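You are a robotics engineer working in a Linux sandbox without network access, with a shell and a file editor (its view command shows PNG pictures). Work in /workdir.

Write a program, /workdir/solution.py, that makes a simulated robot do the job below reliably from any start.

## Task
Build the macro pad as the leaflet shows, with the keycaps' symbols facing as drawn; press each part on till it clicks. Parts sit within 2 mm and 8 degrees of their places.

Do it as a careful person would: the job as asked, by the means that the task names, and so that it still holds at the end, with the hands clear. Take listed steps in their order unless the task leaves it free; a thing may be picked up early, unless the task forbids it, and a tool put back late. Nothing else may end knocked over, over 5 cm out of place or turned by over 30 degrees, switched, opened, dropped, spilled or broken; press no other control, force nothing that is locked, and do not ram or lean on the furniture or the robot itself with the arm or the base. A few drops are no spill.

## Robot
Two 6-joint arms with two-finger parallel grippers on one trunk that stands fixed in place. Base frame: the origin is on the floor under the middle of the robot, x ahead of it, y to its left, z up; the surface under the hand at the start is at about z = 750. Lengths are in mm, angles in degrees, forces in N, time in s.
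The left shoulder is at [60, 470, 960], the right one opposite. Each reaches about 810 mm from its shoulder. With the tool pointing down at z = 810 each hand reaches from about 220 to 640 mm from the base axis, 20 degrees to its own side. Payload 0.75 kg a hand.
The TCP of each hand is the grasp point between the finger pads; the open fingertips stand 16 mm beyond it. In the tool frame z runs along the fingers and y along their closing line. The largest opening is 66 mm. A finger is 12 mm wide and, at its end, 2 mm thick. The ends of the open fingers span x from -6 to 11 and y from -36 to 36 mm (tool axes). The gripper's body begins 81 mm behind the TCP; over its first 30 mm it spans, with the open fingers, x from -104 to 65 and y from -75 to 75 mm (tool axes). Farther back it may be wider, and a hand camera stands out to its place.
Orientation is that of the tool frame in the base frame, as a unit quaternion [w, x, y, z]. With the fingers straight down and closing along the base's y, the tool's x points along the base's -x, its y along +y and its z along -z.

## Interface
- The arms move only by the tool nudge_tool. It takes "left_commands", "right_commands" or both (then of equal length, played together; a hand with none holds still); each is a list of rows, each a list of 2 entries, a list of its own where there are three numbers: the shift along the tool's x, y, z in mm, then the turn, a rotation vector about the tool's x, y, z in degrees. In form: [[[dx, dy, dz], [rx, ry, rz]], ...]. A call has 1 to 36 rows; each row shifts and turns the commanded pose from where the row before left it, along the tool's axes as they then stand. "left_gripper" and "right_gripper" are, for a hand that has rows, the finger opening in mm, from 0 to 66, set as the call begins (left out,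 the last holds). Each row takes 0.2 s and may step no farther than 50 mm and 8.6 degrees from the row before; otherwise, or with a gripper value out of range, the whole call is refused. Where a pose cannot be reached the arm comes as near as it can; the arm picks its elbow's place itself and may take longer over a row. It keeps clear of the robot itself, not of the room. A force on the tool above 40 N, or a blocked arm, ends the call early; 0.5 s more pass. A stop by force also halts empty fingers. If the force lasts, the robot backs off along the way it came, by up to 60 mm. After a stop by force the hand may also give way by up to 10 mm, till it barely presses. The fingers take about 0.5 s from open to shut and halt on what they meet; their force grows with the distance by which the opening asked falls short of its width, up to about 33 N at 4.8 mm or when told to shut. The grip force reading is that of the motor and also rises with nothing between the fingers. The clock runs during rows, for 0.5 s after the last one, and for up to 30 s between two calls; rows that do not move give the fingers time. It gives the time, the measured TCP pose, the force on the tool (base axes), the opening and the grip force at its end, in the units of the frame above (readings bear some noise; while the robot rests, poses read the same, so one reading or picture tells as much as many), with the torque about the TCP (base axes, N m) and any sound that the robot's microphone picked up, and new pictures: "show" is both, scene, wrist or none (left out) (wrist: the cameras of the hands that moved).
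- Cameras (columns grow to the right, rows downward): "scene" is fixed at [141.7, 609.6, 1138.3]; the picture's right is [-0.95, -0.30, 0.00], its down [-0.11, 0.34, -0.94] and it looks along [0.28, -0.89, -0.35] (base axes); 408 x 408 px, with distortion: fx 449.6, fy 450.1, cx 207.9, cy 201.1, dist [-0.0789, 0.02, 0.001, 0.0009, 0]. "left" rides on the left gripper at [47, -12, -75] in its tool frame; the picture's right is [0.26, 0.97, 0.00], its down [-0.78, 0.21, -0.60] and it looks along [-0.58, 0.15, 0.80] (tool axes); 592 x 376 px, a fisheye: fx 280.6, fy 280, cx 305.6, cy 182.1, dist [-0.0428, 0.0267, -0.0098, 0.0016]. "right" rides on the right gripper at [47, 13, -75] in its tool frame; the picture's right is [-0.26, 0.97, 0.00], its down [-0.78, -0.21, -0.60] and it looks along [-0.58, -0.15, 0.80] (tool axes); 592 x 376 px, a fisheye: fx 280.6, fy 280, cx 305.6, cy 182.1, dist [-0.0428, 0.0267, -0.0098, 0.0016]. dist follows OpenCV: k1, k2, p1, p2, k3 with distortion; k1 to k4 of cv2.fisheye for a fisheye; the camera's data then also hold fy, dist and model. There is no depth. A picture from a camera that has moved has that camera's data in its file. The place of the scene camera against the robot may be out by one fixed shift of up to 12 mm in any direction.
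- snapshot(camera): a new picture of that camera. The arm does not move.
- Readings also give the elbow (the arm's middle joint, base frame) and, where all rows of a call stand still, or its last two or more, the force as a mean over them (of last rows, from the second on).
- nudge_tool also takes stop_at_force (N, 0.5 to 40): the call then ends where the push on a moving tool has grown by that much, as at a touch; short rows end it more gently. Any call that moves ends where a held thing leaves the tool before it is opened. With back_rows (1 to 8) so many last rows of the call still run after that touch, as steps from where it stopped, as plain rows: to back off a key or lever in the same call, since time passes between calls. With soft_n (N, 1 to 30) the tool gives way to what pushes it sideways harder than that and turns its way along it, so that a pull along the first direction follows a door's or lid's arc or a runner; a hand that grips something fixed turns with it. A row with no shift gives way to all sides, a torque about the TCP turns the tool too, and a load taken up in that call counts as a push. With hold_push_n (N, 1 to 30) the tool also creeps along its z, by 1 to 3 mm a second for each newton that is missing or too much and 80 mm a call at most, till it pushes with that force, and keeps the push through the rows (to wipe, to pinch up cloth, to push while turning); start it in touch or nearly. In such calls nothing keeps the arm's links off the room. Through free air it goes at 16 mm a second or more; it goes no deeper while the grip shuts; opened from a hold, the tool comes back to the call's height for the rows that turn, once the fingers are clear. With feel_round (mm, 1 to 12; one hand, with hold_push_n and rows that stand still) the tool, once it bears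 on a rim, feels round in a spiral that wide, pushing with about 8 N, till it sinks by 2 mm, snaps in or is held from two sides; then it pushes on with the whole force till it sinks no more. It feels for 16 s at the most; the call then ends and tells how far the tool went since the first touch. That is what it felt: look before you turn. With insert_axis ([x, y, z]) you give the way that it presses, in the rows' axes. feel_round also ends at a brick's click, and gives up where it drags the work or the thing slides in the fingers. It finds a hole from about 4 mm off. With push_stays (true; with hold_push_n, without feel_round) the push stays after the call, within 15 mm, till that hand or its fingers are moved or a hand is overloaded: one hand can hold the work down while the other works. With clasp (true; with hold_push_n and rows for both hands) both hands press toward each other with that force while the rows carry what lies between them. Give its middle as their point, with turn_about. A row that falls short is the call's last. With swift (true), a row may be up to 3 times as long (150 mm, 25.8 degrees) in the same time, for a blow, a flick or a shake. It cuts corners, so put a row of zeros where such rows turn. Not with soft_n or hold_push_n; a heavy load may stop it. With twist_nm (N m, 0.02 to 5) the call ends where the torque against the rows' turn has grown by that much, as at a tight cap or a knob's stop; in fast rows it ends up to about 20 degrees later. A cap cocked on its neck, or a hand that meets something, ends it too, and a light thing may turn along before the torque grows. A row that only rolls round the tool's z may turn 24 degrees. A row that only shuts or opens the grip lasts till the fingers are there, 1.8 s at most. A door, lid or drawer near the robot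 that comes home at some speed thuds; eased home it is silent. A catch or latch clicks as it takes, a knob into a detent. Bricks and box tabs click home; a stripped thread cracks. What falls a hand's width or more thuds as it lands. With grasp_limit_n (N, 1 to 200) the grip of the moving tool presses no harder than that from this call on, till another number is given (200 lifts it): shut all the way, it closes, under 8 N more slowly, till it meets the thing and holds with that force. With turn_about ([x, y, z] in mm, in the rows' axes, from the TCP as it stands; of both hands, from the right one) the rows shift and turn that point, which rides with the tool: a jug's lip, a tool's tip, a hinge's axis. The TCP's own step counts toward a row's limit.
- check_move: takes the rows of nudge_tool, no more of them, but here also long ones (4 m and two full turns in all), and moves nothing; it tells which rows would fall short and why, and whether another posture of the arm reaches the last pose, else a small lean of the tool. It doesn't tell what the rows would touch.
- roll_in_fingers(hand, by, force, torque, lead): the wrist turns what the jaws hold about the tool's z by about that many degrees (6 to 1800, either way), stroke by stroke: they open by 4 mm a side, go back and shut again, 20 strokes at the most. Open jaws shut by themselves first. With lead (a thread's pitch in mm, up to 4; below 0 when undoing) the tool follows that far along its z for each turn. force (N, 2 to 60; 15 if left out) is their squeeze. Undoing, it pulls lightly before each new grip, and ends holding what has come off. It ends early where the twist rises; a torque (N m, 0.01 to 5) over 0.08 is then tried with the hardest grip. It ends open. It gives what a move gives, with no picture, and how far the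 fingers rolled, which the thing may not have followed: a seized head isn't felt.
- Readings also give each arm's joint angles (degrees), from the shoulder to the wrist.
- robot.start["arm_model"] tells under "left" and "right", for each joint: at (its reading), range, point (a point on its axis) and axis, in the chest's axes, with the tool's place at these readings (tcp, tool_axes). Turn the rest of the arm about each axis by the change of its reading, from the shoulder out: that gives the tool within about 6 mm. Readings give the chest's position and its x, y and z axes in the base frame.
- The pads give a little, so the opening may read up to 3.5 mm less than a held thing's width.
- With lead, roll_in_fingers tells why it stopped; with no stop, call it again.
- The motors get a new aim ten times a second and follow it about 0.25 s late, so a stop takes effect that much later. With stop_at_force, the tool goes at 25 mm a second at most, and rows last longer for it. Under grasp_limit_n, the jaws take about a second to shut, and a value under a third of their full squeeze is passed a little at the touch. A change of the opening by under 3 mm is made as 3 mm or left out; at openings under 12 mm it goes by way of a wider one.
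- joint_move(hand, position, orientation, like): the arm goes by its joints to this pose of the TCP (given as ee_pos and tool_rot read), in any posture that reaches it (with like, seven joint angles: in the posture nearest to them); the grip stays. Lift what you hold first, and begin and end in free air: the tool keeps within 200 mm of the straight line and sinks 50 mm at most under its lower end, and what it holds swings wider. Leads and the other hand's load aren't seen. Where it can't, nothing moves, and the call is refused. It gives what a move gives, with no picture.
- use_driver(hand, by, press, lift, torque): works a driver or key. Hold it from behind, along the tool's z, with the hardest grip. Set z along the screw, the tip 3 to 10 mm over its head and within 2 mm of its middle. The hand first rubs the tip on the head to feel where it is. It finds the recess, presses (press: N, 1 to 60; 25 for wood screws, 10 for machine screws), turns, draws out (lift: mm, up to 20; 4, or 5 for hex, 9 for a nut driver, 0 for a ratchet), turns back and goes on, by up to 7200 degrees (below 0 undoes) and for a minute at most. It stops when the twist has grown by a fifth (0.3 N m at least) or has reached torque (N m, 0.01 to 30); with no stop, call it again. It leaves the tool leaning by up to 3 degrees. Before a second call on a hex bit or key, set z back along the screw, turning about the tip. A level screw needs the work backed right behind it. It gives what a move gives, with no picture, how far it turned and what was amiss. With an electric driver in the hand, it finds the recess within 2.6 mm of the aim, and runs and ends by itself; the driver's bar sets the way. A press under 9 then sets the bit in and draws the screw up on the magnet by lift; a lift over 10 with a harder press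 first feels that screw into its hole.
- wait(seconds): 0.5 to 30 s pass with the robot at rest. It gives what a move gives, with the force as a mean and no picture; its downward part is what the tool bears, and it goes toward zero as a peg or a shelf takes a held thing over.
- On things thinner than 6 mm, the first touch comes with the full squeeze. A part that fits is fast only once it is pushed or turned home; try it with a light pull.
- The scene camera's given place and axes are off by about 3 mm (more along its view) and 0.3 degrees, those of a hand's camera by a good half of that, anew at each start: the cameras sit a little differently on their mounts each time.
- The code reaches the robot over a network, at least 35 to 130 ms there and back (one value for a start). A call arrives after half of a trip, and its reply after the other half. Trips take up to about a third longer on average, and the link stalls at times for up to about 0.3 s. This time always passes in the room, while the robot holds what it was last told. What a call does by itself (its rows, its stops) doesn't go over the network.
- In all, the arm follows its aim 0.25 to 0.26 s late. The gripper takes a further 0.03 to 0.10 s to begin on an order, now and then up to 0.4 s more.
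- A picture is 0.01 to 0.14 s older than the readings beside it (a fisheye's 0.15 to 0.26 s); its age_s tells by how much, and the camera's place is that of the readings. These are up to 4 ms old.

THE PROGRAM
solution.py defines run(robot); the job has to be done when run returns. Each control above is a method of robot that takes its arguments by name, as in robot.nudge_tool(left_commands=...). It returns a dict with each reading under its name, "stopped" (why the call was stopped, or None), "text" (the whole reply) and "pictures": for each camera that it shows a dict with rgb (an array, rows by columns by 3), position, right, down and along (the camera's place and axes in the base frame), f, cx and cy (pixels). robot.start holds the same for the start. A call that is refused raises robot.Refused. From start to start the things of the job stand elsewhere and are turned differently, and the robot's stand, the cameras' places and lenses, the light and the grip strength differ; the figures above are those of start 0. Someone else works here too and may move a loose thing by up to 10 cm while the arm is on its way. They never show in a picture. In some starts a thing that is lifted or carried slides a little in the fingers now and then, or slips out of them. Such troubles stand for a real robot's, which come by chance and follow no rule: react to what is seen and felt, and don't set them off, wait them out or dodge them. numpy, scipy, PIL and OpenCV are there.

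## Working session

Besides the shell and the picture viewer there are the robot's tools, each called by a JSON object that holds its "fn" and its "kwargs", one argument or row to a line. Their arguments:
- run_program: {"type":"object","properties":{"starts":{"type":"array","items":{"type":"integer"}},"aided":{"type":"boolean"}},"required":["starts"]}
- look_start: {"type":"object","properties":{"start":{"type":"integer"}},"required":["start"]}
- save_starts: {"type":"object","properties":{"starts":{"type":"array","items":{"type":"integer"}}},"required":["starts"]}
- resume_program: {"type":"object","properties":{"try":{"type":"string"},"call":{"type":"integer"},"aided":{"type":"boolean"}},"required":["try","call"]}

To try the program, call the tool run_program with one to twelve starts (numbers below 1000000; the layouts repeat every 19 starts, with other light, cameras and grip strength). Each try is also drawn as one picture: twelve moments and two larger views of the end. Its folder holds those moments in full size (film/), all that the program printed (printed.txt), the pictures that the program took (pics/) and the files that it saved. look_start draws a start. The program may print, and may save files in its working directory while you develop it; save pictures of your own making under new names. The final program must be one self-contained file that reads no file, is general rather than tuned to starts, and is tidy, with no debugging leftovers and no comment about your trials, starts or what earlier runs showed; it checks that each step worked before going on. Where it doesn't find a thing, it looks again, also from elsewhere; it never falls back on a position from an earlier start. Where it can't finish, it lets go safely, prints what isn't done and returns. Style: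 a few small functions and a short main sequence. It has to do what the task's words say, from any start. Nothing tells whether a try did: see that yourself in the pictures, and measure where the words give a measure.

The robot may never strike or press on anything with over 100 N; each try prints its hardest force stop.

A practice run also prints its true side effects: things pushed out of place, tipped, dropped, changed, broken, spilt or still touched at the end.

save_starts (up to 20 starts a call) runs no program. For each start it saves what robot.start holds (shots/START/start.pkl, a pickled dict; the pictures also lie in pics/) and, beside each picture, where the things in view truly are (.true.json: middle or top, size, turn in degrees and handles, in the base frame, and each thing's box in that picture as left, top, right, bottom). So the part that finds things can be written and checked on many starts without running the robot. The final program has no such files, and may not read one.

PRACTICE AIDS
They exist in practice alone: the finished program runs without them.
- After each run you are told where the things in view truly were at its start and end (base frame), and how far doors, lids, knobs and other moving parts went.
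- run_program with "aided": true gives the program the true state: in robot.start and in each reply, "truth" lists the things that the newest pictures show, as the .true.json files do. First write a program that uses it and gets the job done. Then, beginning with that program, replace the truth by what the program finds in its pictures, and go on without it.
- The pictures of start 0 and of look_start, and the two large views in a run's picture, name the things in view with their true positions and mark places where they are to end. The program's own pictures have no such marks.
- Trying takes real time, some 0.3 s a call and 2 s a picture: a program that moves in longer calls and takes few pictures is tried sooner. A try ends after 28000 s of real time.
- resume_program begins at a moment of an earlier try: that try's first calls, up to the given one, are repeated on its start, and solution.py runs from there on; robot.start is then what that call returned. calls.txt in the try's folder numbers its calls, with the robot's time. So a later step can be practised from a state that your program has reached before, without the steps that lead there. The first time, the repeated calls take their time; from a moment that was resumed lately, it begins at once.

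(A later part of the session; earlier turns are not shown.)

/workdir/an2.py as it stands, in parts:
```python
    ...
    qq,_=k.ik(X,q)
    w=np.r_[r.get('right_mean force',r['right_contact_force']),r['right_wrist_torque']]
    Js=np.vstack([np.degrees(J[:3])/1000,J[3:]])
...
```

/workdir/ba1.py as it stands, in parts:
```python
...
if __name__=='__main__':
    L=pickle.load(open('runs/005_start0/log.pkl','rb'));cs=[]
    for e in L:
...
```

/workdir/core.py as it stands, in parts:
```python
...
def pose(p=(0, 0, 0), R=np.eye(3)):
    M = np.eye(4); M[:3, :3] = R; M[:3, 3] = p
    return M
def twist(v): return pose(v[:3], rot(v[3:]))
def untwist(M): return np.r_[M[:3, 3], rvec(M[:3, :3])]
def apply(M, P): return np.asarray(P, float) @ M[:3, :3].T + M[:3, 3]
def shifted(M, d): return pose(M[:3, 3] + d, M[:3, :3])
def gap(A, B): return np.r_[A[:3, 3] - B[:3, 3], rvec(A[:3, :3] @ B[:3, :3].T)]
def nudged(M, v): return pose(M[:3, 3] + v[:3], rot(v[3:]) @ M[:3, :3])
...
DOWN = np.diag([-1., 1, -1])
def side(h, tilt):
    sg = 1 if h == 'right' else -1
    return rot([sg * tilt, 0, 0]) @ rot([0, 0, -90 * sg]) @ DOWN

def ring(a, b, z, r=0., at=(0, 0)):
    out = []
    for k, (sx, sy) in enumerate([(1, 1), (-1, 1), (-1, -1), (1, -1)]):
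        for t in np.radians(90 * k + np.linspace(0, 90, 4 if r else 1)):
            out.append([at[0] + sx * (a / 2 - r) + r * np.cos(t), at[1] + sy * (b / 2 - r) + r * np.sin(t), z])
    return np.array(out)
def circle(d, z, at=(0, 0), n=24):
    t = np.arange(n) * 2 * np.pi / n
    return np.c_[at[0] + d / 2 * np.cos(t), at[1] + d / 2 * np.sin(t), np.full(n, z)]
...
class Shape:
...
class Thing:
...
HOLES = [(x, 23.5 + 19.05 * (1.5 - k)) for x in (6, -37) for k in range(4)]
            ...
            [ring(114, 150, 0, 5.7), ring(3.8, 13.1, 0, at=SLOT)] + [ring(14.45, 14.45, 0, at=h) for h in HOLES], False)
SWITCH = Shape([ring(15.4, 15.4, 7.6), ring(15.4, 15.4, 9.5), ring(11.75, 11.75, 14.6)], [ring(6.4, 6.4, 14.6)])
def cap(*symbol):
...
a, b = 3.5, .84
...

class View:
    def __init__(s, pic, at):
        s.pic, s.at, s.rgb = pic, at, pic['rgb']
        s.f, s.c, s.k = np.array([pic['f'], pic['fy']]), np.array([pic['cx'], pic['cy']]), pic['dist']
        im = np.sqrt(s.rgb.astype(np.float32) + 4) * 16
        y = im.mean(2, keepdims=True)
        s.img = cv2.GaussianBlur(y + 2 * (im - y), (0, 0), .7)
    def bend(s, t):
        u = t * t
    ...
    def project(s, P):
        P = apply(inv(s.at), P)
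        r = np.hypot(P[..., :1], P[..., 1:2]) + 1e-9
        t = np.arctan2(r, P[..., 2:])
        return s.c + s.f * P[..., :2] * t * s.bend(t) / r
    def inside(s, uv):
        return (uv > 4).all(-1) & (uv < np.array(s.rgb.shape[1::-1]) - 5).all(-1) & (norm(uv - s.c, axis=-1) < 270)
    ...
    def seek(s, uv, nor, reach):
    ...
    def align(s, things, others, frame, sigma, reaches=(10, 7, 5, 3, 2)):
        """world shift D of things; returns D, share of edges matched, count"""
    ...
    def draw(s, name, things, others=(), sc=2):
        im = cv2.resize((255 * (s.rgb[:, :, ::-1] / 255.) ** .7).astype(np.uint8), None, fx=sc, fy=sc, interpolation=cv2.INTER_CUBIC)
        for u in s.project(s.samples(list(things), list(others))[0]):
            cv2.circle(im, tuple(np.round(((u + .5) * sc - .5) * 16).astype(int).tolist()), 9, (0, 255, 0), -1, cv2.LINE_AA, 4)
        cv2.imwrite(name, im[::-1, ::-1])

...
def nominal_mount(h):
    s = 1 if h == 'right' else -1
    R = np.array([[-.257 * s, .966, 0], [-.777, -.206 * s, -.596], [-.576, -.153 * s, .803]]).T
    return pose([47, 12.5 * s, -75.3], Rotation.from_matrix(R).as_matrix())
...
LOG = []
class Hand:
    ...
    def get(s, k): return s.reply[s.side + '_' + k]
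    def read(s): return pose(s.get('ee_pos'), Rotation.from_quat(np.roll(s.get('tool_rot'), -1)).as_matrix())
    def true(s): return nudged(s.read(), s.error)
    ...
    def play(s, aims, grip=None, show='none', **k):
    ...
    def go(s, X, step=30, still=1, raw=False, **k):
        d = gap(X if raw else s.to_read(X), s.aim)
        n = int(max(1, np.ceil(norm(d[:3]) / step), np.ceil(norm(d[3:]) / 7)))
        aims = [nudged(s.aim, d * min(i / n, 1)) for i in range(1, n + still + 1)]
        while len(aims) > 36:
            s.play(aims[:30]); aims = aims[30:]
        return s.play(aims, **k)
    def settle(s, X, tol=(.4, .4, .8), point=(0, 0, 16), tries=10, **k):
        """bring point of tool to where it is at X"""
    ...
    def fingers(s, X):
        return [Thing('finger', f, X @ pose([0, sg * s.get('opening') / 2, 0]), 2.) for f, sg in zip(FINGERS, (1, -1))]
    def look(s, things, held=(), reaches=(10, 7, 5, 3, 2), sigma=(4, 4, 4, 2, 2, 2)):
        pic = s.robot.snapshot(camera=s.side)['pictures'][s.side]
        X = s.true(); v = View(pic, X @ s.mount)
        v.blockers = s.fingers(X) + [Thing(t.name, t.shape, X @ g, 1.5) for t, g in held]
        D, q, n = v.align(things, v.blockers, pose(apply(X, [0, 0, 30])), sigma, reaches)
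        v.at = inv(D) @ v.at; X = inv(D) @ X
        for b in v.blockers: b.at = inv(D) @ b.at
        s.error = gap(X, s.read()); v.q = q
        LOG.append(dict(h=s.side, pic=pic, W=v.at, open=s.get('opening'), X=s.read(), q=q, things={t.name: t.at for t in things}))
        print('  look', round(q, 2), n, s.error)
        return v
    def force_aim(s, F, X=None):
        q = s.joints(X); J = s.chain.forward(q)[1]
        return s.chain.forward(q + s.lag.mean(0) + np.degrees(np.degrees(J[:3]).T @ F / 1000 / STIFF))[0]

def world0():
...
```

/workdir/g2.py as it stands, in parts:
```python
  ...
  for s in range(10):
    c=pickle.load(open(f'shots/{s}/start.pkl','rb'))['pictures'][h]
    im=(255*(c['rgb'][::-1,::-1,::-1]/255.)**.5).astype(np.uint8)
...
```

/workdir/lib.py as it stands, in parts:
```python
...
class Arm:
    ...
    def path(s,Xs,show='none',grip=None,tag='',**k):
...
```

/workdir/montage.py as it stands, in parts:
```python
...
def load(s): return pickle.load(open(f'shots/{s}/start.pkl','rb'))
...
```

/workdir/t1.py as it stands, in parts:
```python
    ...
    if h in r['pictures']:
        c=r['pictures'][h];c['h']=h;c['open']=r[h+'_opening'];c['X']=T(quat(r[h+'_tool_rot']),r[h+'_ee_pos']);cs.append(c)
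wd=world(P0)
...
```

{"fn": "resume_program", "kwargs": {
  "try": "009_start0",
  "call": 18,
  "aided": true
}}

```text
start 0: the program ran to its end; ended at 20 s after 3 calls; force stops 0; side effects: pad switch3 is still touched; picture: runs/010_start0/film.png
truly, at the start (base frame, mm): key switch middle [435.0, 125.0, 768.0], turned -90.0 degrees; key switch middle [435.0, 90.0, 768.0], turned -90.0 degrees; key switch middle [435.0, 55.0, 768.0], turned -90.0 degrees; key switch middle [435.0, 20.0, 768.0], turned -90.0 degrees; key switch middle [375.0, 125.0, 768.0], turned -90.0 degrees; key switch middle [375.0, 90.0, 768.0], turned -90.0 degrees; key switch middle [375.0, 55.0, 768.0], turned -90.0 degrees; key switch middle [375.0, 20.0, 768.0], turned -90.0 degrees; red keycap middle [387.0, -301.0, 764.0], turned -90.0 degrees; orange keycap middle [447.0, -203.0, 764.0], turned -90.0 degrees; yellow keycap middle [327.0, -252.0, 764.0], turned -90.0 degrees; green keycap middle [447.0, -301.0, 764.0], turned -90.0 degrees; teal keycap middle [447.0, -252.0, 764.0], turned -90.0 degrees; blue keycap middle [327.0, -203.0, 764.0], turned -90.0 degrees; purple keycap middle [387.0, -252.0, 764.0], turned -90.0 degrees; white keycap middle [387.0, -203.0, 764.0], turned -90.0 degrees
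truly, at the end (base frame, mm): key switch middle [435.0, 125.0, 768.0], turned -90.0 degrees; key switch middle [435.0, 90.0, 768.0], turned -90.0 degrees; key switch middle [435.0, 55.0, 768.0], turned -90.0 degrees; key switch middle [433.0, 22.0, 786.0], turned -90.0 degrees; key switch middle [375.0, 125.0, 768.0], turned -90.0 degrees; key switch middle [375.0, 90.0, 768.0], turned -90.0 degrees; key switch middle [375.0, 55.0, 768.0], turned -90.0 degrees; key switch middle [375.0, 20.0, 768.0], turned -90.0 degrees; red keycap middle [387.0, -301.0, 764.0], turned -90.0 degrees; orange keycap middle [447.0, -203.0, 764.0], turned -90.0 degrees; yellow keycap middle [327.0, -252.0, 764.0], turned -90.0 degrees; green keycap middle [447.0, -301.0, 764.0], turned -90.0 degrees; teal keycap middle [447.0, -252.0, 764.0], turned -90.0 degrees; blue keycap middle [327.0, -203.0, 764.0], turned -90.0 degrees; purple keycap middle [387.0, -252.0, 764.0], turned -90.0 degrees; white keycap middle [387.0, -203.0, 764.0], turned -90.0 degrees
769.0]}
scene {'name': 'white keycap', 'centre': [387.0, -203.0, 764.0], 'size': [18.0, 18.0, 12.0], 'yaw': -90.0, 'tilt': 0, 'foot_top_z': [758.0, 769.0]}
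right {'name': 'key switch', 'centre': [435.0, 125.0, 768.0], 'size': [16.0, 16.0, 18.0], 'yaw': -90.0, 'tilt': 0, 'foot_top_z': [759.0, 777.0]}
right {'name': 'key switch', 'centre': [435.0, 90.0, 768.0], 'size': [16.0, 16.0, 18.0], 'yaw': -90.0, 'tilt': 0, 'foot_top_z': [759.0, 777.0]}
right {'name': 'key switch', 'centre': [435.0, 55.0, 768.0], 'size': [16.0, 16.0, 18.0], 'yaw': -90.0, 'tilt': 0, 'foot_top_z': [759.0, 777.0]}
right {'name': 'key switch', 'centre': [433.0, 22.0, 786.0], 'size': [16.0, 16.0, 18.0], 'yaw': -90.0, 'tilt': 17, 'foot_top_z': [775.0, 797.0]}
right {'name': 'key switch', 'centre': [375.0, 125.0, 768.0], 'size': [16.0, 16.0, 18.0], 'yaw': -90.0, 'tilt': 0, 'foot_top_z': [759.0, 777.0]}
right {'name': 'key switch', 'centre': [375.0, 90.0, 768.0], 'size': [16.0, 16.0, 18.0], 'yaw': -90.0, 'tilt': 0, 'foot_top_z': [759.0, 777.0]}
right {'name': 'key switch', 'centre': [375.0, 55.0, 768.0], 'size': [16.0, 16.0, 18.0], 'yaw': -90.0, 'tilt': 0, 'foot_top_z': [759.0, 777.0]}
right {'name': 'key switch', 'centre': [375.0, 20.0, 768.0], 'size': [16.0, 16.0, 18.0], 'yaw': -90.0, 'tilt': 0, 'foot_top_z': [759.0, 777.0]}
right {'name': 'red keycap', 'centre': [387.0, -301.0, 764.0], 'size': [18.0, 18.0, 12.0], 'yaw': -90.0, 'tilt': 0, 'foot_top_z': [758.0, 769.0]}
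right {'name': 'orange keycap', 'centre': [447.0, -203.0, 764.0], 'size': [18.0, 18.0, 12.0], 'yaw': -90.0, 'tilt': 0, 'foot_top_z': [758.0, 769.0]}
right {'name': 'yellow keycap', 'centre': [327.0, -252.0, 764.0], 'size': [18.0, 18.0, 12.0], 'yaw': -90.0, 'tilt': 0, 'foot_top_z': [758.0, 769.0]}
right {'name': 'green keycap', 'centre': [447.0, -301.0, 764.0], 'size': [18.0, 18.0, 12.0], 'yaw': -90.0, 'tilt': 0, 'foot_top_z': [758.0, 769.0]}
right {'name': 'teal keycap', 'centre': [447.0, -252.0, 764.0], 'size': [18.0, 18.0, 12.0], 'yaw': -90.0, 'tilt': 0, 'foot_top_z': [758.0, 769.0]}
right {'name': 'blue keycap', 'centre': [327.0, -203.0, 764.0], 'size': [18.0, 18.0, 12.0], 'yaw': -90.0, 'tilt': 0, 'foot_top_z': [758.0, 769.0]}
right {'name': 'purple keycap', 'centre': [387.0, -252.0, 764.0], 'size': [18.0, 18.0, 12.0], 'yaw': -90.0, 'tilt': 0, 'foot_top_z': [758.0, 769.0]}
right {'name': 'white keycap', 'centre': [387.0, -203.0, 764.0], 'size': [18.0, 18.0, 12.0], 'yaw': -90.0, 'tilt': 0, 'foot_top_z': [758.0, 769.0]}
taken
```

```bash
cd /workdir && cat > t2.py <<'E'
import pickle,cv2,numpy as np
def gridim(rgb,sc=3,g=.5):
    im=(255*(rgb[::-1,::-1,::-1]/255.)**g).astype(np.uint8);im=cv2.resize(im,None,fx=sc,fy=sc,interpolation=cv2.INTER_CUBIC)
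    for x in range(0,592,50):
        for y in range(0,376,50):
            cv2.circle(im,(x*sc+1,y*sc+1),2,(0,0,255),-1)
            if y==0 or x==0: cv2.putText(im,str(x+y),(x*sc+3,y*sc+14),0,.5,(0,255,255))
    return im
if __name__=='__main__':
    rgb=cv2.imread('runs/005_start0/pics/011_right.png')[:,:,::-1]
    cv2.imwrite('v/m.png',gridim(rgb))
    rgb=cv2.imread('runs/005_start0/pics/006_right.png')[:,:,::-1]
    cv2.imwrite('v/m2.png',gridim(rgb))
E
python3 t2.py
```

```text
(no output)
```

View /workdir/v/m.png

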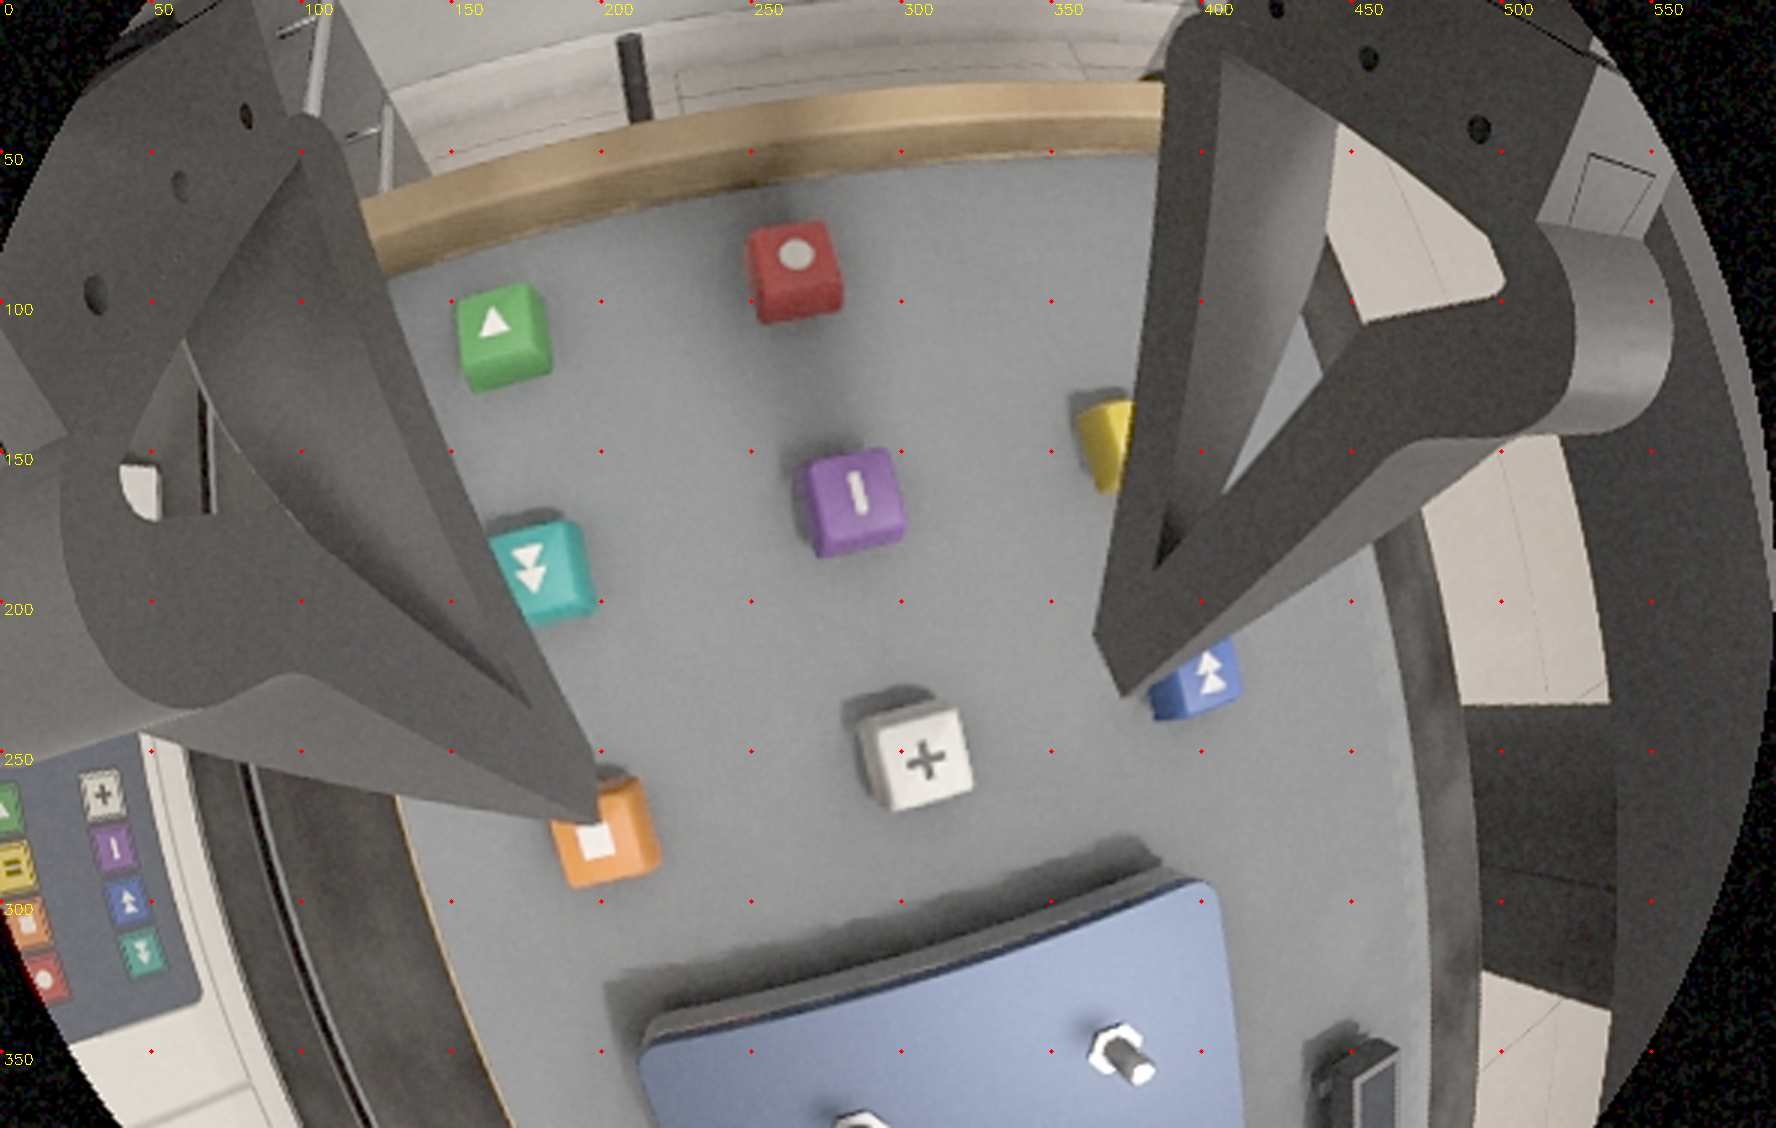

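View /workdir/v/m2.png

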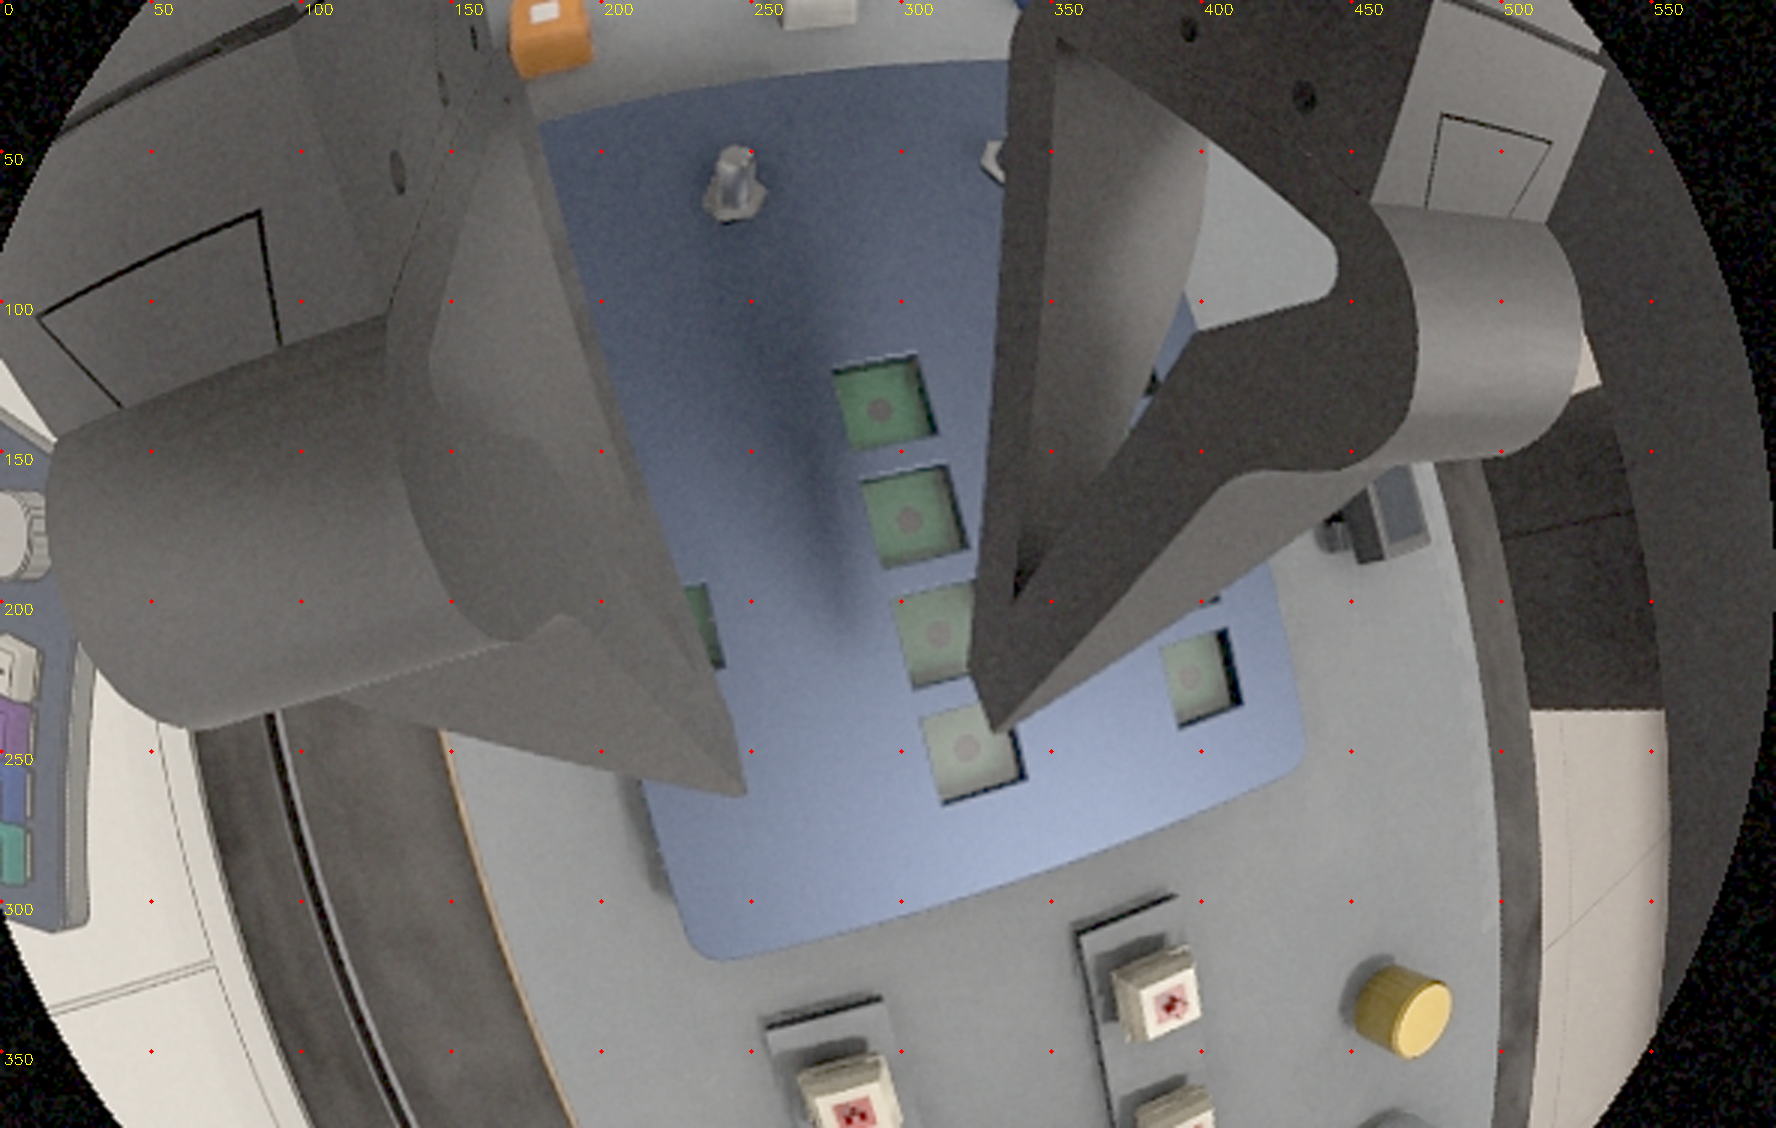

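```bash
cd /workdir && cat > fba.py <<'E'
from core import *
import pickle,glob
from scipy.optimize import least_squares
groups={}
for s in range(19):
    st=pickle.load(open(f'shots/{s}/start.pkl','rb'))
    for h in('left','right'): groups.setdefault((s,h),[]).append((st['pictures'][h],st[h+'_opening']))
for e in pickle.load(open('runs/005_start0/log.pkl','rb')):
    r=e['rep'];h=e['h']
    if h in r['pictures'] and r[h+'_opening']>15: groups[(0,h)].append((r['pictures'][h],r[h+'_opening']))
for f in ['runs/009_start0/log.pkl']:
  for e in pickle.load(open(f,'rb')):
    if 'pic' in e and e['open']>20: groups[(0,e['h'])].append((e['pic'],e['open']))
V0=np.array([[-24,6.5,-50],[-16,4,-28],[-8,2,-5],[-1.5,0,16],[8,0,16],[8,1.5,16],[12,13,-8],[16,25,-32]],float)
try: V0,X=pickle.load(open('fba.pkl','rb'))
except Exception: X={k:np.zeros(6) for k in groups}
SEG=[(0,1),(1,2),(2,3),(3,4),(5,6),(6,7)];N=[14,14,14,8,14,14]
I=np.repeat([s[0] for s in SEG],N);Jx=np.repeat([s[1] for s in SEG],N);F=np.concatenate([(np.arange(n)+1)/(n+1) for n in N])
def pts(V,op):
    P=V[I]+(V[Jx]-V[I])*F[:,None];A=V[Jx]-V[I];P=P+[0,op/2,0]
    return np.vstack([P,P*[1,-1,1]]),np.vstack([A,A*[1,-1,1]])
views={k:[(View(p,None),o) for p,o in g] for k,g in groups.items()}
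def mnt(h,x): return nudged(nominal_mount(h),x)
def meas(k,V,x,reach):
    out=[]
    for v,o in views[k]:
        v.at=mnt(k[1],x);P,A=pts(V,o);uv=v.project(P);n=(v.project(P+.01*A)-uv)[:,::-1]*[1,-1];n/=norm(n,axis=1)[:,None]
        off,w=v.seek(uv,n,reach);out.append((uv+off[:,None]*n,n,w*v.inside(uv)))
    return out
def res(k,V,x,ms):
    r=[]
    for (v,o),(q,n,w) in zip(views[k],ms):
        v.at=mnt(k[1],x);r.append(((v.project(pts(V,o)[0])-q)*n).sum(1)*w)
    return np.concatenate(r)
SG=np.array([1.3,1.3,1.3,.15,.15,.15])
import sys
V=V0.copy()
for it,reach in enumerate(eval(sys.argv[1])):
    H=np.eye(V.size)/9;b=(V-V0).ravel()/9;keep={};tot=[]
    for k in groups:
        ms=meas(k,V,X[k],reach);r=res(k,V,X[k],ms);w=1/(1+(r/(reach/5))**2)/len(ms)**.5;ww=np.concatenate([m[2] for m in ms])
        tot.append(np.mean((np.abs(r)<.5)&(ww>0)))
        A=np.array([(res(k,V+.01*e.reshape(-1,3),X[k],ms)-r)/.01 for e in np.eye(V.size)]).T
        B=np.array([(res(k,V,X[k]+.01*e,ms)-r)/.01 for e in np.eye(6)]).T
        Hbb=inv(B.T@(B*w[:,None])+np.diag(1/SG**2));Hab=A.T@(B*w[:,None]);bb=B.T@(r*w)+X[k]/SG**2
        H+=A.T@(A*w[:,None])-Hab@Hbb@Hab.T;b+=A.T@(r*w)-Hab@Hbb@bb;keep[k]=(Hbb,Hab,bb)
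    d=-np.linalg.solve(H,b);V=V+d.reshape(-1,3)
    for k,(Hbb,Hab,bb) in keep.items(): X[k]=X[k]-Hbb@(bb+Hab.T@d)
    print(reach,np.round(np.percentile(tot,[0,10,50,90]),2),tot[:2])
print(V);pickle.dump((V,X),open('fba.pkl','wb'))
for k,t in zip(groups,tot): print(k,X[k],round(t,2))
for h in('left','right'): a=np.array([X[k] for k in X if k[1]==h]);print(h,a.mean(0),a.std(0))
ims=[]
for k,i in [((0,'right'),3),((0,'right'),7),((0,'left'),2),((5,'left'),0)]:
    v,o=views[k][i];v.at=mnt(k[1],X[k]);im=cv2.resize((255*(v.rgb[:,:,::-1]/255.)**.5).astype(np.uint8),None,fx=1.5,fy=1.5)
    for u in v.project(pts(V,o)[0]): cv2.circle(im,tuple(np.round(((u+.5)*1.5-.5)*16).astype(int).tolist()),14,(0,255,0),-1,cv2.LINE_AA,4)
    ims.append(im[::-1,::-1])
cv2.imwrite('v/m.png',np.vstack([np.hstack(ims[:2]),np.hstack(ims[2:])]))
E
rm -f fba.pkl; time python3 fba.py "[20,20,16,16,12,12,8,8,6,6,4,4,3,3,2,2]"
```

```text
20 [0.   0.01 0.08 0.22] [np.float64(0.007575757575757576), np.float64(0.12393162393162394)]
20 [0.07 0.18 0.39 0.64] [np.float64(0.47144522144522144), np.float64(0.6228632478632479)]
16 [0.17 0.44 0.63 0.79] [np.float64(0.6445221445221445), np.float64(0.8187321937321937)]
16 [0.27 0.49 0.7  0.82] [np.float64(0.6853146853146853), np.float64(0.8703703703703703)]
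12 [0.38 0.51 0.72 0.85] [np.float64(0.7016317016317016), np.float64(0.896011396011396)]
12 [0.49 0.54 0.77 0.86] [np.float64(0.7837995337995338), np.float64(0.9155982905982906)]
8 [0.53 0.61 0.79 0.9 ] [np.float64(0.8222610722610723), np.float64(0.9401709401709402)]
8 [0.66 0.73 0.83 0.91] [np.float64(0.8455710955710956), np.float64(0.9391025641025641)]
6 [0.72 0.78 0.85 0.92] [np.float64(0.8712121212121212), np.float64(0.9462250712250713)]
6 [0.73 0.79 0.86 0.92] [np.float64(0.8787878787878788), np.float64(0.9472934472934473)]
4 [0.74 0.8  0.87 0.94] [np.float64(0.8951048951048951), np.float64(0.9494301994301995)]
4 [0.74 0.81 0.87 0.93] [np.float64(0.8921911421911422), np.float64(0.9451566951566952)]
3 [0.74 0.82 0.88 0.94] [np.float64(0.8939393939393939), np.float64(0.9529914529914529)]
3 [0.74 0.81 0.88 0.94] [np.float64(0.8939393939393939), np.float64(0.9504985754985755)]
2 [0.76 0.82 0.88 0.94] [np.float64(0.8939393939393939), np.float64(0.9515669515669516)]
2 [0.76 0.81 0.88 0.94] [np.float64(0.8886946386946387), np.float64(0.9494301994301995)]
[[-24.93   6.41 -49.71]
 [-17.25   4.36 -27.35]
 [ -8.9    2.03  -4.63]
 [ -1.33  -0.1   16.26]
 [  7.99   0.01  16.43]
 [  8.07   3.    16.63]
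 [ 13.09  13.05  -7.81]
 [ 18.1   23.08 -32.34]]
(0, 'left') [ 0.4   1.1  -2.23 -0.1   0.09 -0.09] 0.89
(0, 'right') [-0.07 -0.44  0.93  0.05 -0.01 -0.1 ] 0.95
(1, 'left') [ 1.96  0.71  0.6  -0.1   0.01  0.07] 0.85
(1, 'right') [ 1.16 -0.56  0.47 -0.01 -0.06  0.02] 0.85
(2, 'left') [ 1.39 -0.04  0.56 -0.04  0.04 -0.01] 0.85
(2, 'right') [ 0.88 -1.22  1.67 -0.05  0.06 -0.02] 0.87
(3, 'left') [ 0.57  1.54 -1.62 -0.09  0.01  0.02] 0.92
(3, 'right') [-1.42 -0.38  0.92 -0.    0.    0.02] 0.85
(4, 'left') [-0.97 -0.65  3.54 -0.09  0.    0.07] 0.9
(4, 'right') [ 2.09  0.11 -3.45  0.   -0.03 -0.01] 0.81
(5, 'left') [ 0.77  0.62 -0.7   0.03  0.06 -0.07] 0.85
(5, 'right') [ 0.23 -1.55 -0.64  0.01 -0.03  0.02] 0.86
(6, 'left') [-1.61  1.67  1.32 -0.08 -0.03  0.03] 0.88
(6, 'right') [-0.16 -0.48  1.15 -0.03 -0.02  0.08] 0.76
(7, 'left') [-2.46  0.58  0.77  0.04 -0.03 -0.01] 0.9
(7, 'right') [-0.93  0.5   1.11  0.06  0.02 -0.09] 0.87
(8, 'left') [ 1.88 -0.41 -2.99 -0.11 -0.02  0.03] 0.88
(8, 'right') [-1.19  0.99  0.12 -0.08 -0.02  0.  ] 0.87
(9, 'left') [-1.58  1.16  1.44 -0.11 -0.06  0.05] 0.87
(9, 'right') [-2.44 -1.08  1.62 -0.04 -0.06  0.14] 0.87
(10, 'left') [-0.16  0.94  0.93  0.11 -0.03 -0.16] 0.96
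(10, 'right') [ 1.74 -1.19 -0.19  0.1   0.04  0.  ] 0.88
(11, 'left') [-1.46 -0.69 -1.82  0.01 -0.03 -0.12] 0.95
(11, 'right') [-1.1  -1.04  0.1   0.01 -0.01  0.02] 0.77
(12, 'left') [ 2.47  0.42 -2.77 -0.04  0.01 -0.02] 0.88
(12, 'right') [-0.55 -0.04  1.7   0.02 -0.02 -0.09] 0.94
(13, 'left') [ 0.12  0.69  0.16  0.13  0.03 -0.17] 0.94
(13, 'right') [-2.12  0.85  2.03 -0.05  0.02 -0.09] 0.92
(14, 'left') [ 1.06  0.31 -1.61  0.    0.01 -0.07] 0.91
(14, 'right') [-1.65  0.93 -1.81  0.04 -0.08 -0.  ] 0.81
(15, 'left') [ 0.99 -1.46 -0.63 -0.01 -0.03 -0.04] 0.88
(15, 'right') [-0.75  0.67  0.48  0.01  0.08 -0.07] 0.91
(16, 'left') [ 1.52  0.53  0.88 -0.02  0.05 -0.04] 0.88
(16, 'right') [ 0.66 -1.18  0.6  -0.04 -0.01  0.01] 0.84
(17, 'left') [ 1.8  -1.18 -1.94 -0.01  0.01 -0.12] 0.92
(17, 'right') [-1.    0.58  0.99 -0.04  0.02 -0.04] 0.88
(18, 'left') [-0.16  1.76 -1.95 -0.18 -0.04  0.05] 0.88
(18, 'right') [ 0.05  0.12 -0.22 -0.1   0.03  0.01] 0.8
left [ 0.34  0.4  -0.42 -0.03  0.   -0.03] [1.38 0.9  1.69 0.08 0.04 0.07]
right [-0.35 -0.23  0.4  -0.01 -0.   -0.01] [1.22 0.81 1.28 0.05 0.04 0.06]
real	0m6.770s
user	0m8.038s
sys	0m0.367s
```

View /workdir/v/m.png

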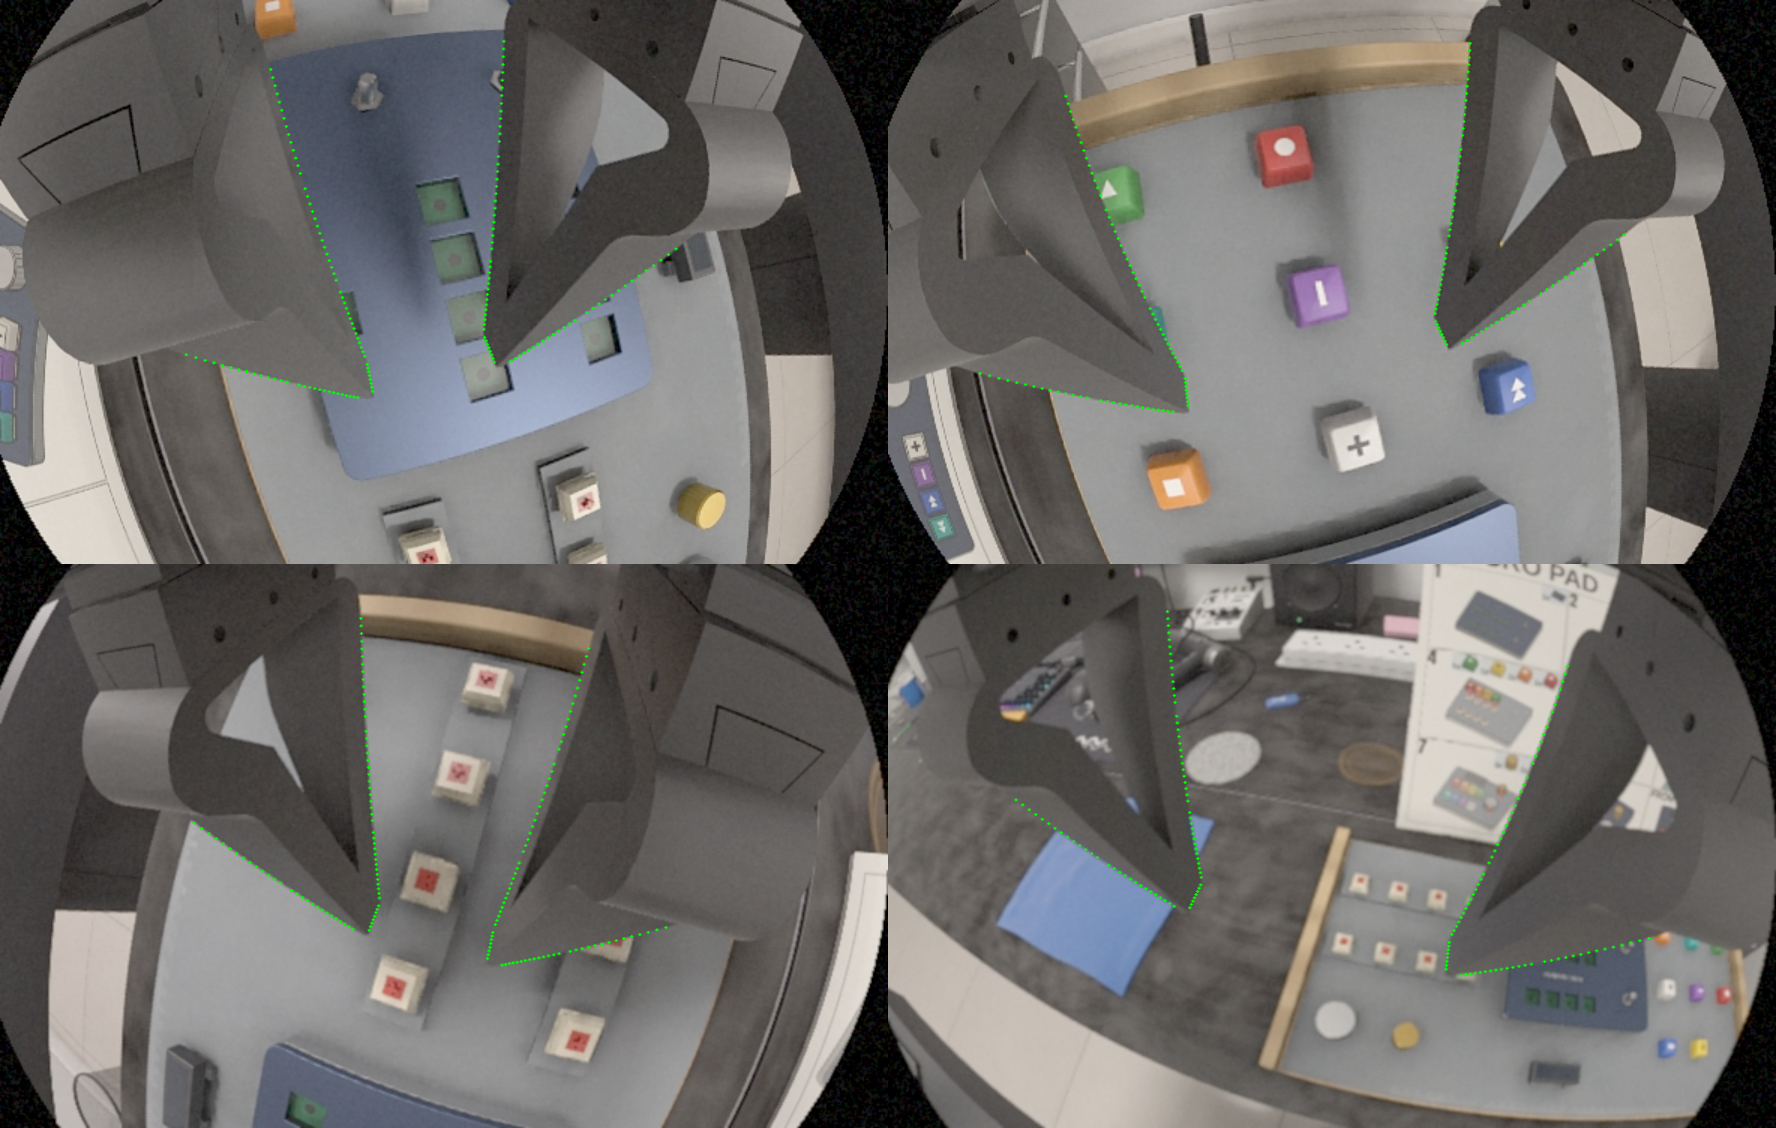

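```bash
cd /workdir && python3 - <<'E'
s=open('core.py').read()
a=s.index('FING = ');b=s.index('class View')
s=s[:a]+'''WEDGE = np.array([[-1.35, 0, 16.3], [8, 0, 16.4], [-1.35, 3, 16.3], [8, 3, 16.6], [-27, 7, -56], [-27, 30, -56], [19, 5, -38], [19.3, 25.5, -38]])
KNUCKLE = np.array([[x, y, z] for x, z in [(-27, -80), (-27, -56), (19, -36), (28, -42), (33, -54), (30, -80)] for y in (4.5, 40)])
FINGER_EDGES = np.array([[[-24.93, 6.41, -49.7], [-1.35, -.1, 16.3]], [[-1.35, -.1, 16.3], [8, 0, 16.4]], [[8.07, 3, 16.6], [18.1, 23.08, -32.3]]])
FINGERS = [[Shape([p * [1, s, 1]]) for p in (WEDGE, KNUCKLE)] for s in (1, -1)]
def jaw_shape(opening):
    E = FINGER_EDGES + [0, opening / 2, 0]
    E = np.vstack([E, E * [1, -1, 1]])
    sh = Shape([E.reshape(-1, 3)], outline=False); sh.marks = E
    return sh

'''+s[b:]
s=s.replace('''        return [Thing('finger', f, X @ pose([0, sg * s.get('opening') / 2, 0]), 2.) for f, sg in zip(FINGERS, (1, -1))]
''','''        return [Thing('finger', f, X @ pose([0, sg * s.get('opening') / 2, 0]), .5) for parts, sg in zip(FINGERS, (1, -1)) for f in parts]
    def calibrate(s, pic):
        v = View(pic, nominal_mount(s.side))
        D, q, n = v.align([Thing('jaws', jaw_shape(s.get('opening')), np.eye(4))], [], pose(v.at[:3, 3]), (1.5, 1.5, 1.5, .12, .12, .12), (24, 16, 10, 6, 4, 3, 2))
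        s.mount = inv(D) @ v.at; print('mount', round(q, 2), gap(s.mount, v.at))
''')
s=s.replace("pic = s.robot.snapshot(camera=s.side)['pictures'][s.side]","s.shot = s.robot.snapshot(camera=s.side); pic = s.shot['pictures'][s.side]")
s=s.replace("SWITCH = Shape([ring(15.4, 15.4, 7.6), ring(15.4, 15.4, 9.5), ring(11.75, 11.75, 14.6)], [ring(6.4, 6.4, 14.6)])","SWITCH = Shape([ring(15.4, 15.4, 7.9), ring(15.4, 15.4, 9.3), ring(11.75, 11.75, 14.6)], [ring(6.4, 6.4, 14.6)])")
s+='''
def truth(h, p):
    t = min(h.shot['truth'], key=lambda t: norm(np.array(t['centre']) - p))
    return t['name'], t['centre'], t['yaw'], t['tilt'], t['foot_top_z']
def at(p, R, tip=(-1.35, 0, 16.3)): return pose(np.array(p) - R @ tip, R)
def inhand(h, v, t, G, z, sigma=(.3, 1, 1, 4, 10, 2)):
    X = h.true(); best = None
    for roll in (0, -10, 10):
        F = X @ G @ pose([0, 0, z]); F[:3, 3] -= X[:3, 1] * ((F[:3, 3] - X[:3, 3]) @ X[:3, 1])
        t.at = F @ twist([0, 0, 0, 0, roll, 0]) @ pose([0, 0, -z])
        D, q, n = v.align([t], v.blockers[:4], F, sigma, (5, 3, 2))
        if best is None or q > best[0] + .05: best = q, n, D @ t.at
    t.at = best[2]; print('  inhand', round(best[0], 2), best[1], untwist(t.at), 'truth', truth(h, t.at[:3, 3] + [0, 0, 9]))
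    return inv(X) @ t.at
'''
open('core.py','w').write(s)
E
cat > solution.py <<'E'
import sys,pickle
sys.path.insert(0,'/workdir')
from core import *
def run(robot):
  try:
    r=Hand(robot,'right');l=Hand(robot,'left');W=world0()
    l.error=np.array([1,2.4,5,-1,2.3,3.8])
    r.go(pose([300,-280,970],DOWN))
    S=side('left',30)
    l.go(pose([400,60,900],S))
    l.go(pose([400,60,840],S),grip=40,still=3,show='wrist');l.calibrate(l.reply['pictures']['left'])
    for i,(k,depth) in enumerate([(3,5),(2,7),(1,8.3)]):
        print('=====',k,depth)
        s=W[f's{k}'];p=s.at[:3,3].copy()
        l.go(at(p+[0,0,45],S),grip=24)
        l.settle(at(p+[0,-2,22],S),tol=1)
        v=l.look(list(W.values()))
        l.settle(at(p+[0,-3,depth],S),tol=(.3,.8,.6))
        v=l.look(list(W.values()))
        print('tip',apply(l.true(),[-1.35,0,16.3])-p)
        G=inv(l.true())@s.at
        l.play([l.aim]*4,grip=0);print('opening',l.get('opening'),l.get('finger_force'))
        del W[f's{k}']
        l.go(shifted(l.true(),[0,0,35]),step=8)
        seat=W['pad'].at@pose([*HOLES[3-i],-8])
        l.go(shifted(seat,[0,0,25])@inv(G))
        v=l.look(list(W.values()),[(s,G)]);G=inhand(l,v,s,G,8.6)
        v.draw(f'a{i}.png',[s]+list(W.values()),v.blockers[:4])
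        foot=apply(G,[0,0,3])
        l.settle(shifted(seat,[0,0,6.5])@inv(G),point=foot,tol=(.3,.3,.7))
        v=l.look(list(W.values()),[(s,G)]);G=inhand(l,v,s,G,8.6)
        def rep(t): print(t,untwist(inv(seat)@l.true()@G@pose([0,0,3]))-[0,0,3,0,0,0],l.get('contact_force'),l.get('opening'))
        rep('hover');X=l.read()
        for F in (4,8,12,16,20,25,30):
            l.go(l.force_aim(np.array([0,0,-F]),pose([*X[:2,3],l.read()[2,3]],X[:3,:3])),raw=True,step=5);rep(F)
        v=l.look(list(W.values()),[(s,G)]);G=inhand(l,v,s,G,8.6)
        v.draw(f'b{i}.png',[s]+list(W.values()),v.blockers[:4])
        l.go(l.force_aim(np.zeros(3)),raw=True)
        l.play([l.aim]*3,grip=24)
        l.go(shifted(l.true(),[0,0,25]),step=8)
        v=l.look(list(W.values()));print(truth(l,seat[:3,3]+[0,0,9]))
        D,q,n=v.align([s],v.blockers,s.at,(1,1,1,3,3,3),(5,3,2));s.at=D@s.at;print(q,untwist(inv(seat)@s.at))
        v.draw(f'c{i}.png',[s]+list(W.values()),v.blockers[:4]);W[s.name]=s
  finally:
    pickle.dump(LOG,open('log.pkl','wb'))
E
```

```text
(no output)
```

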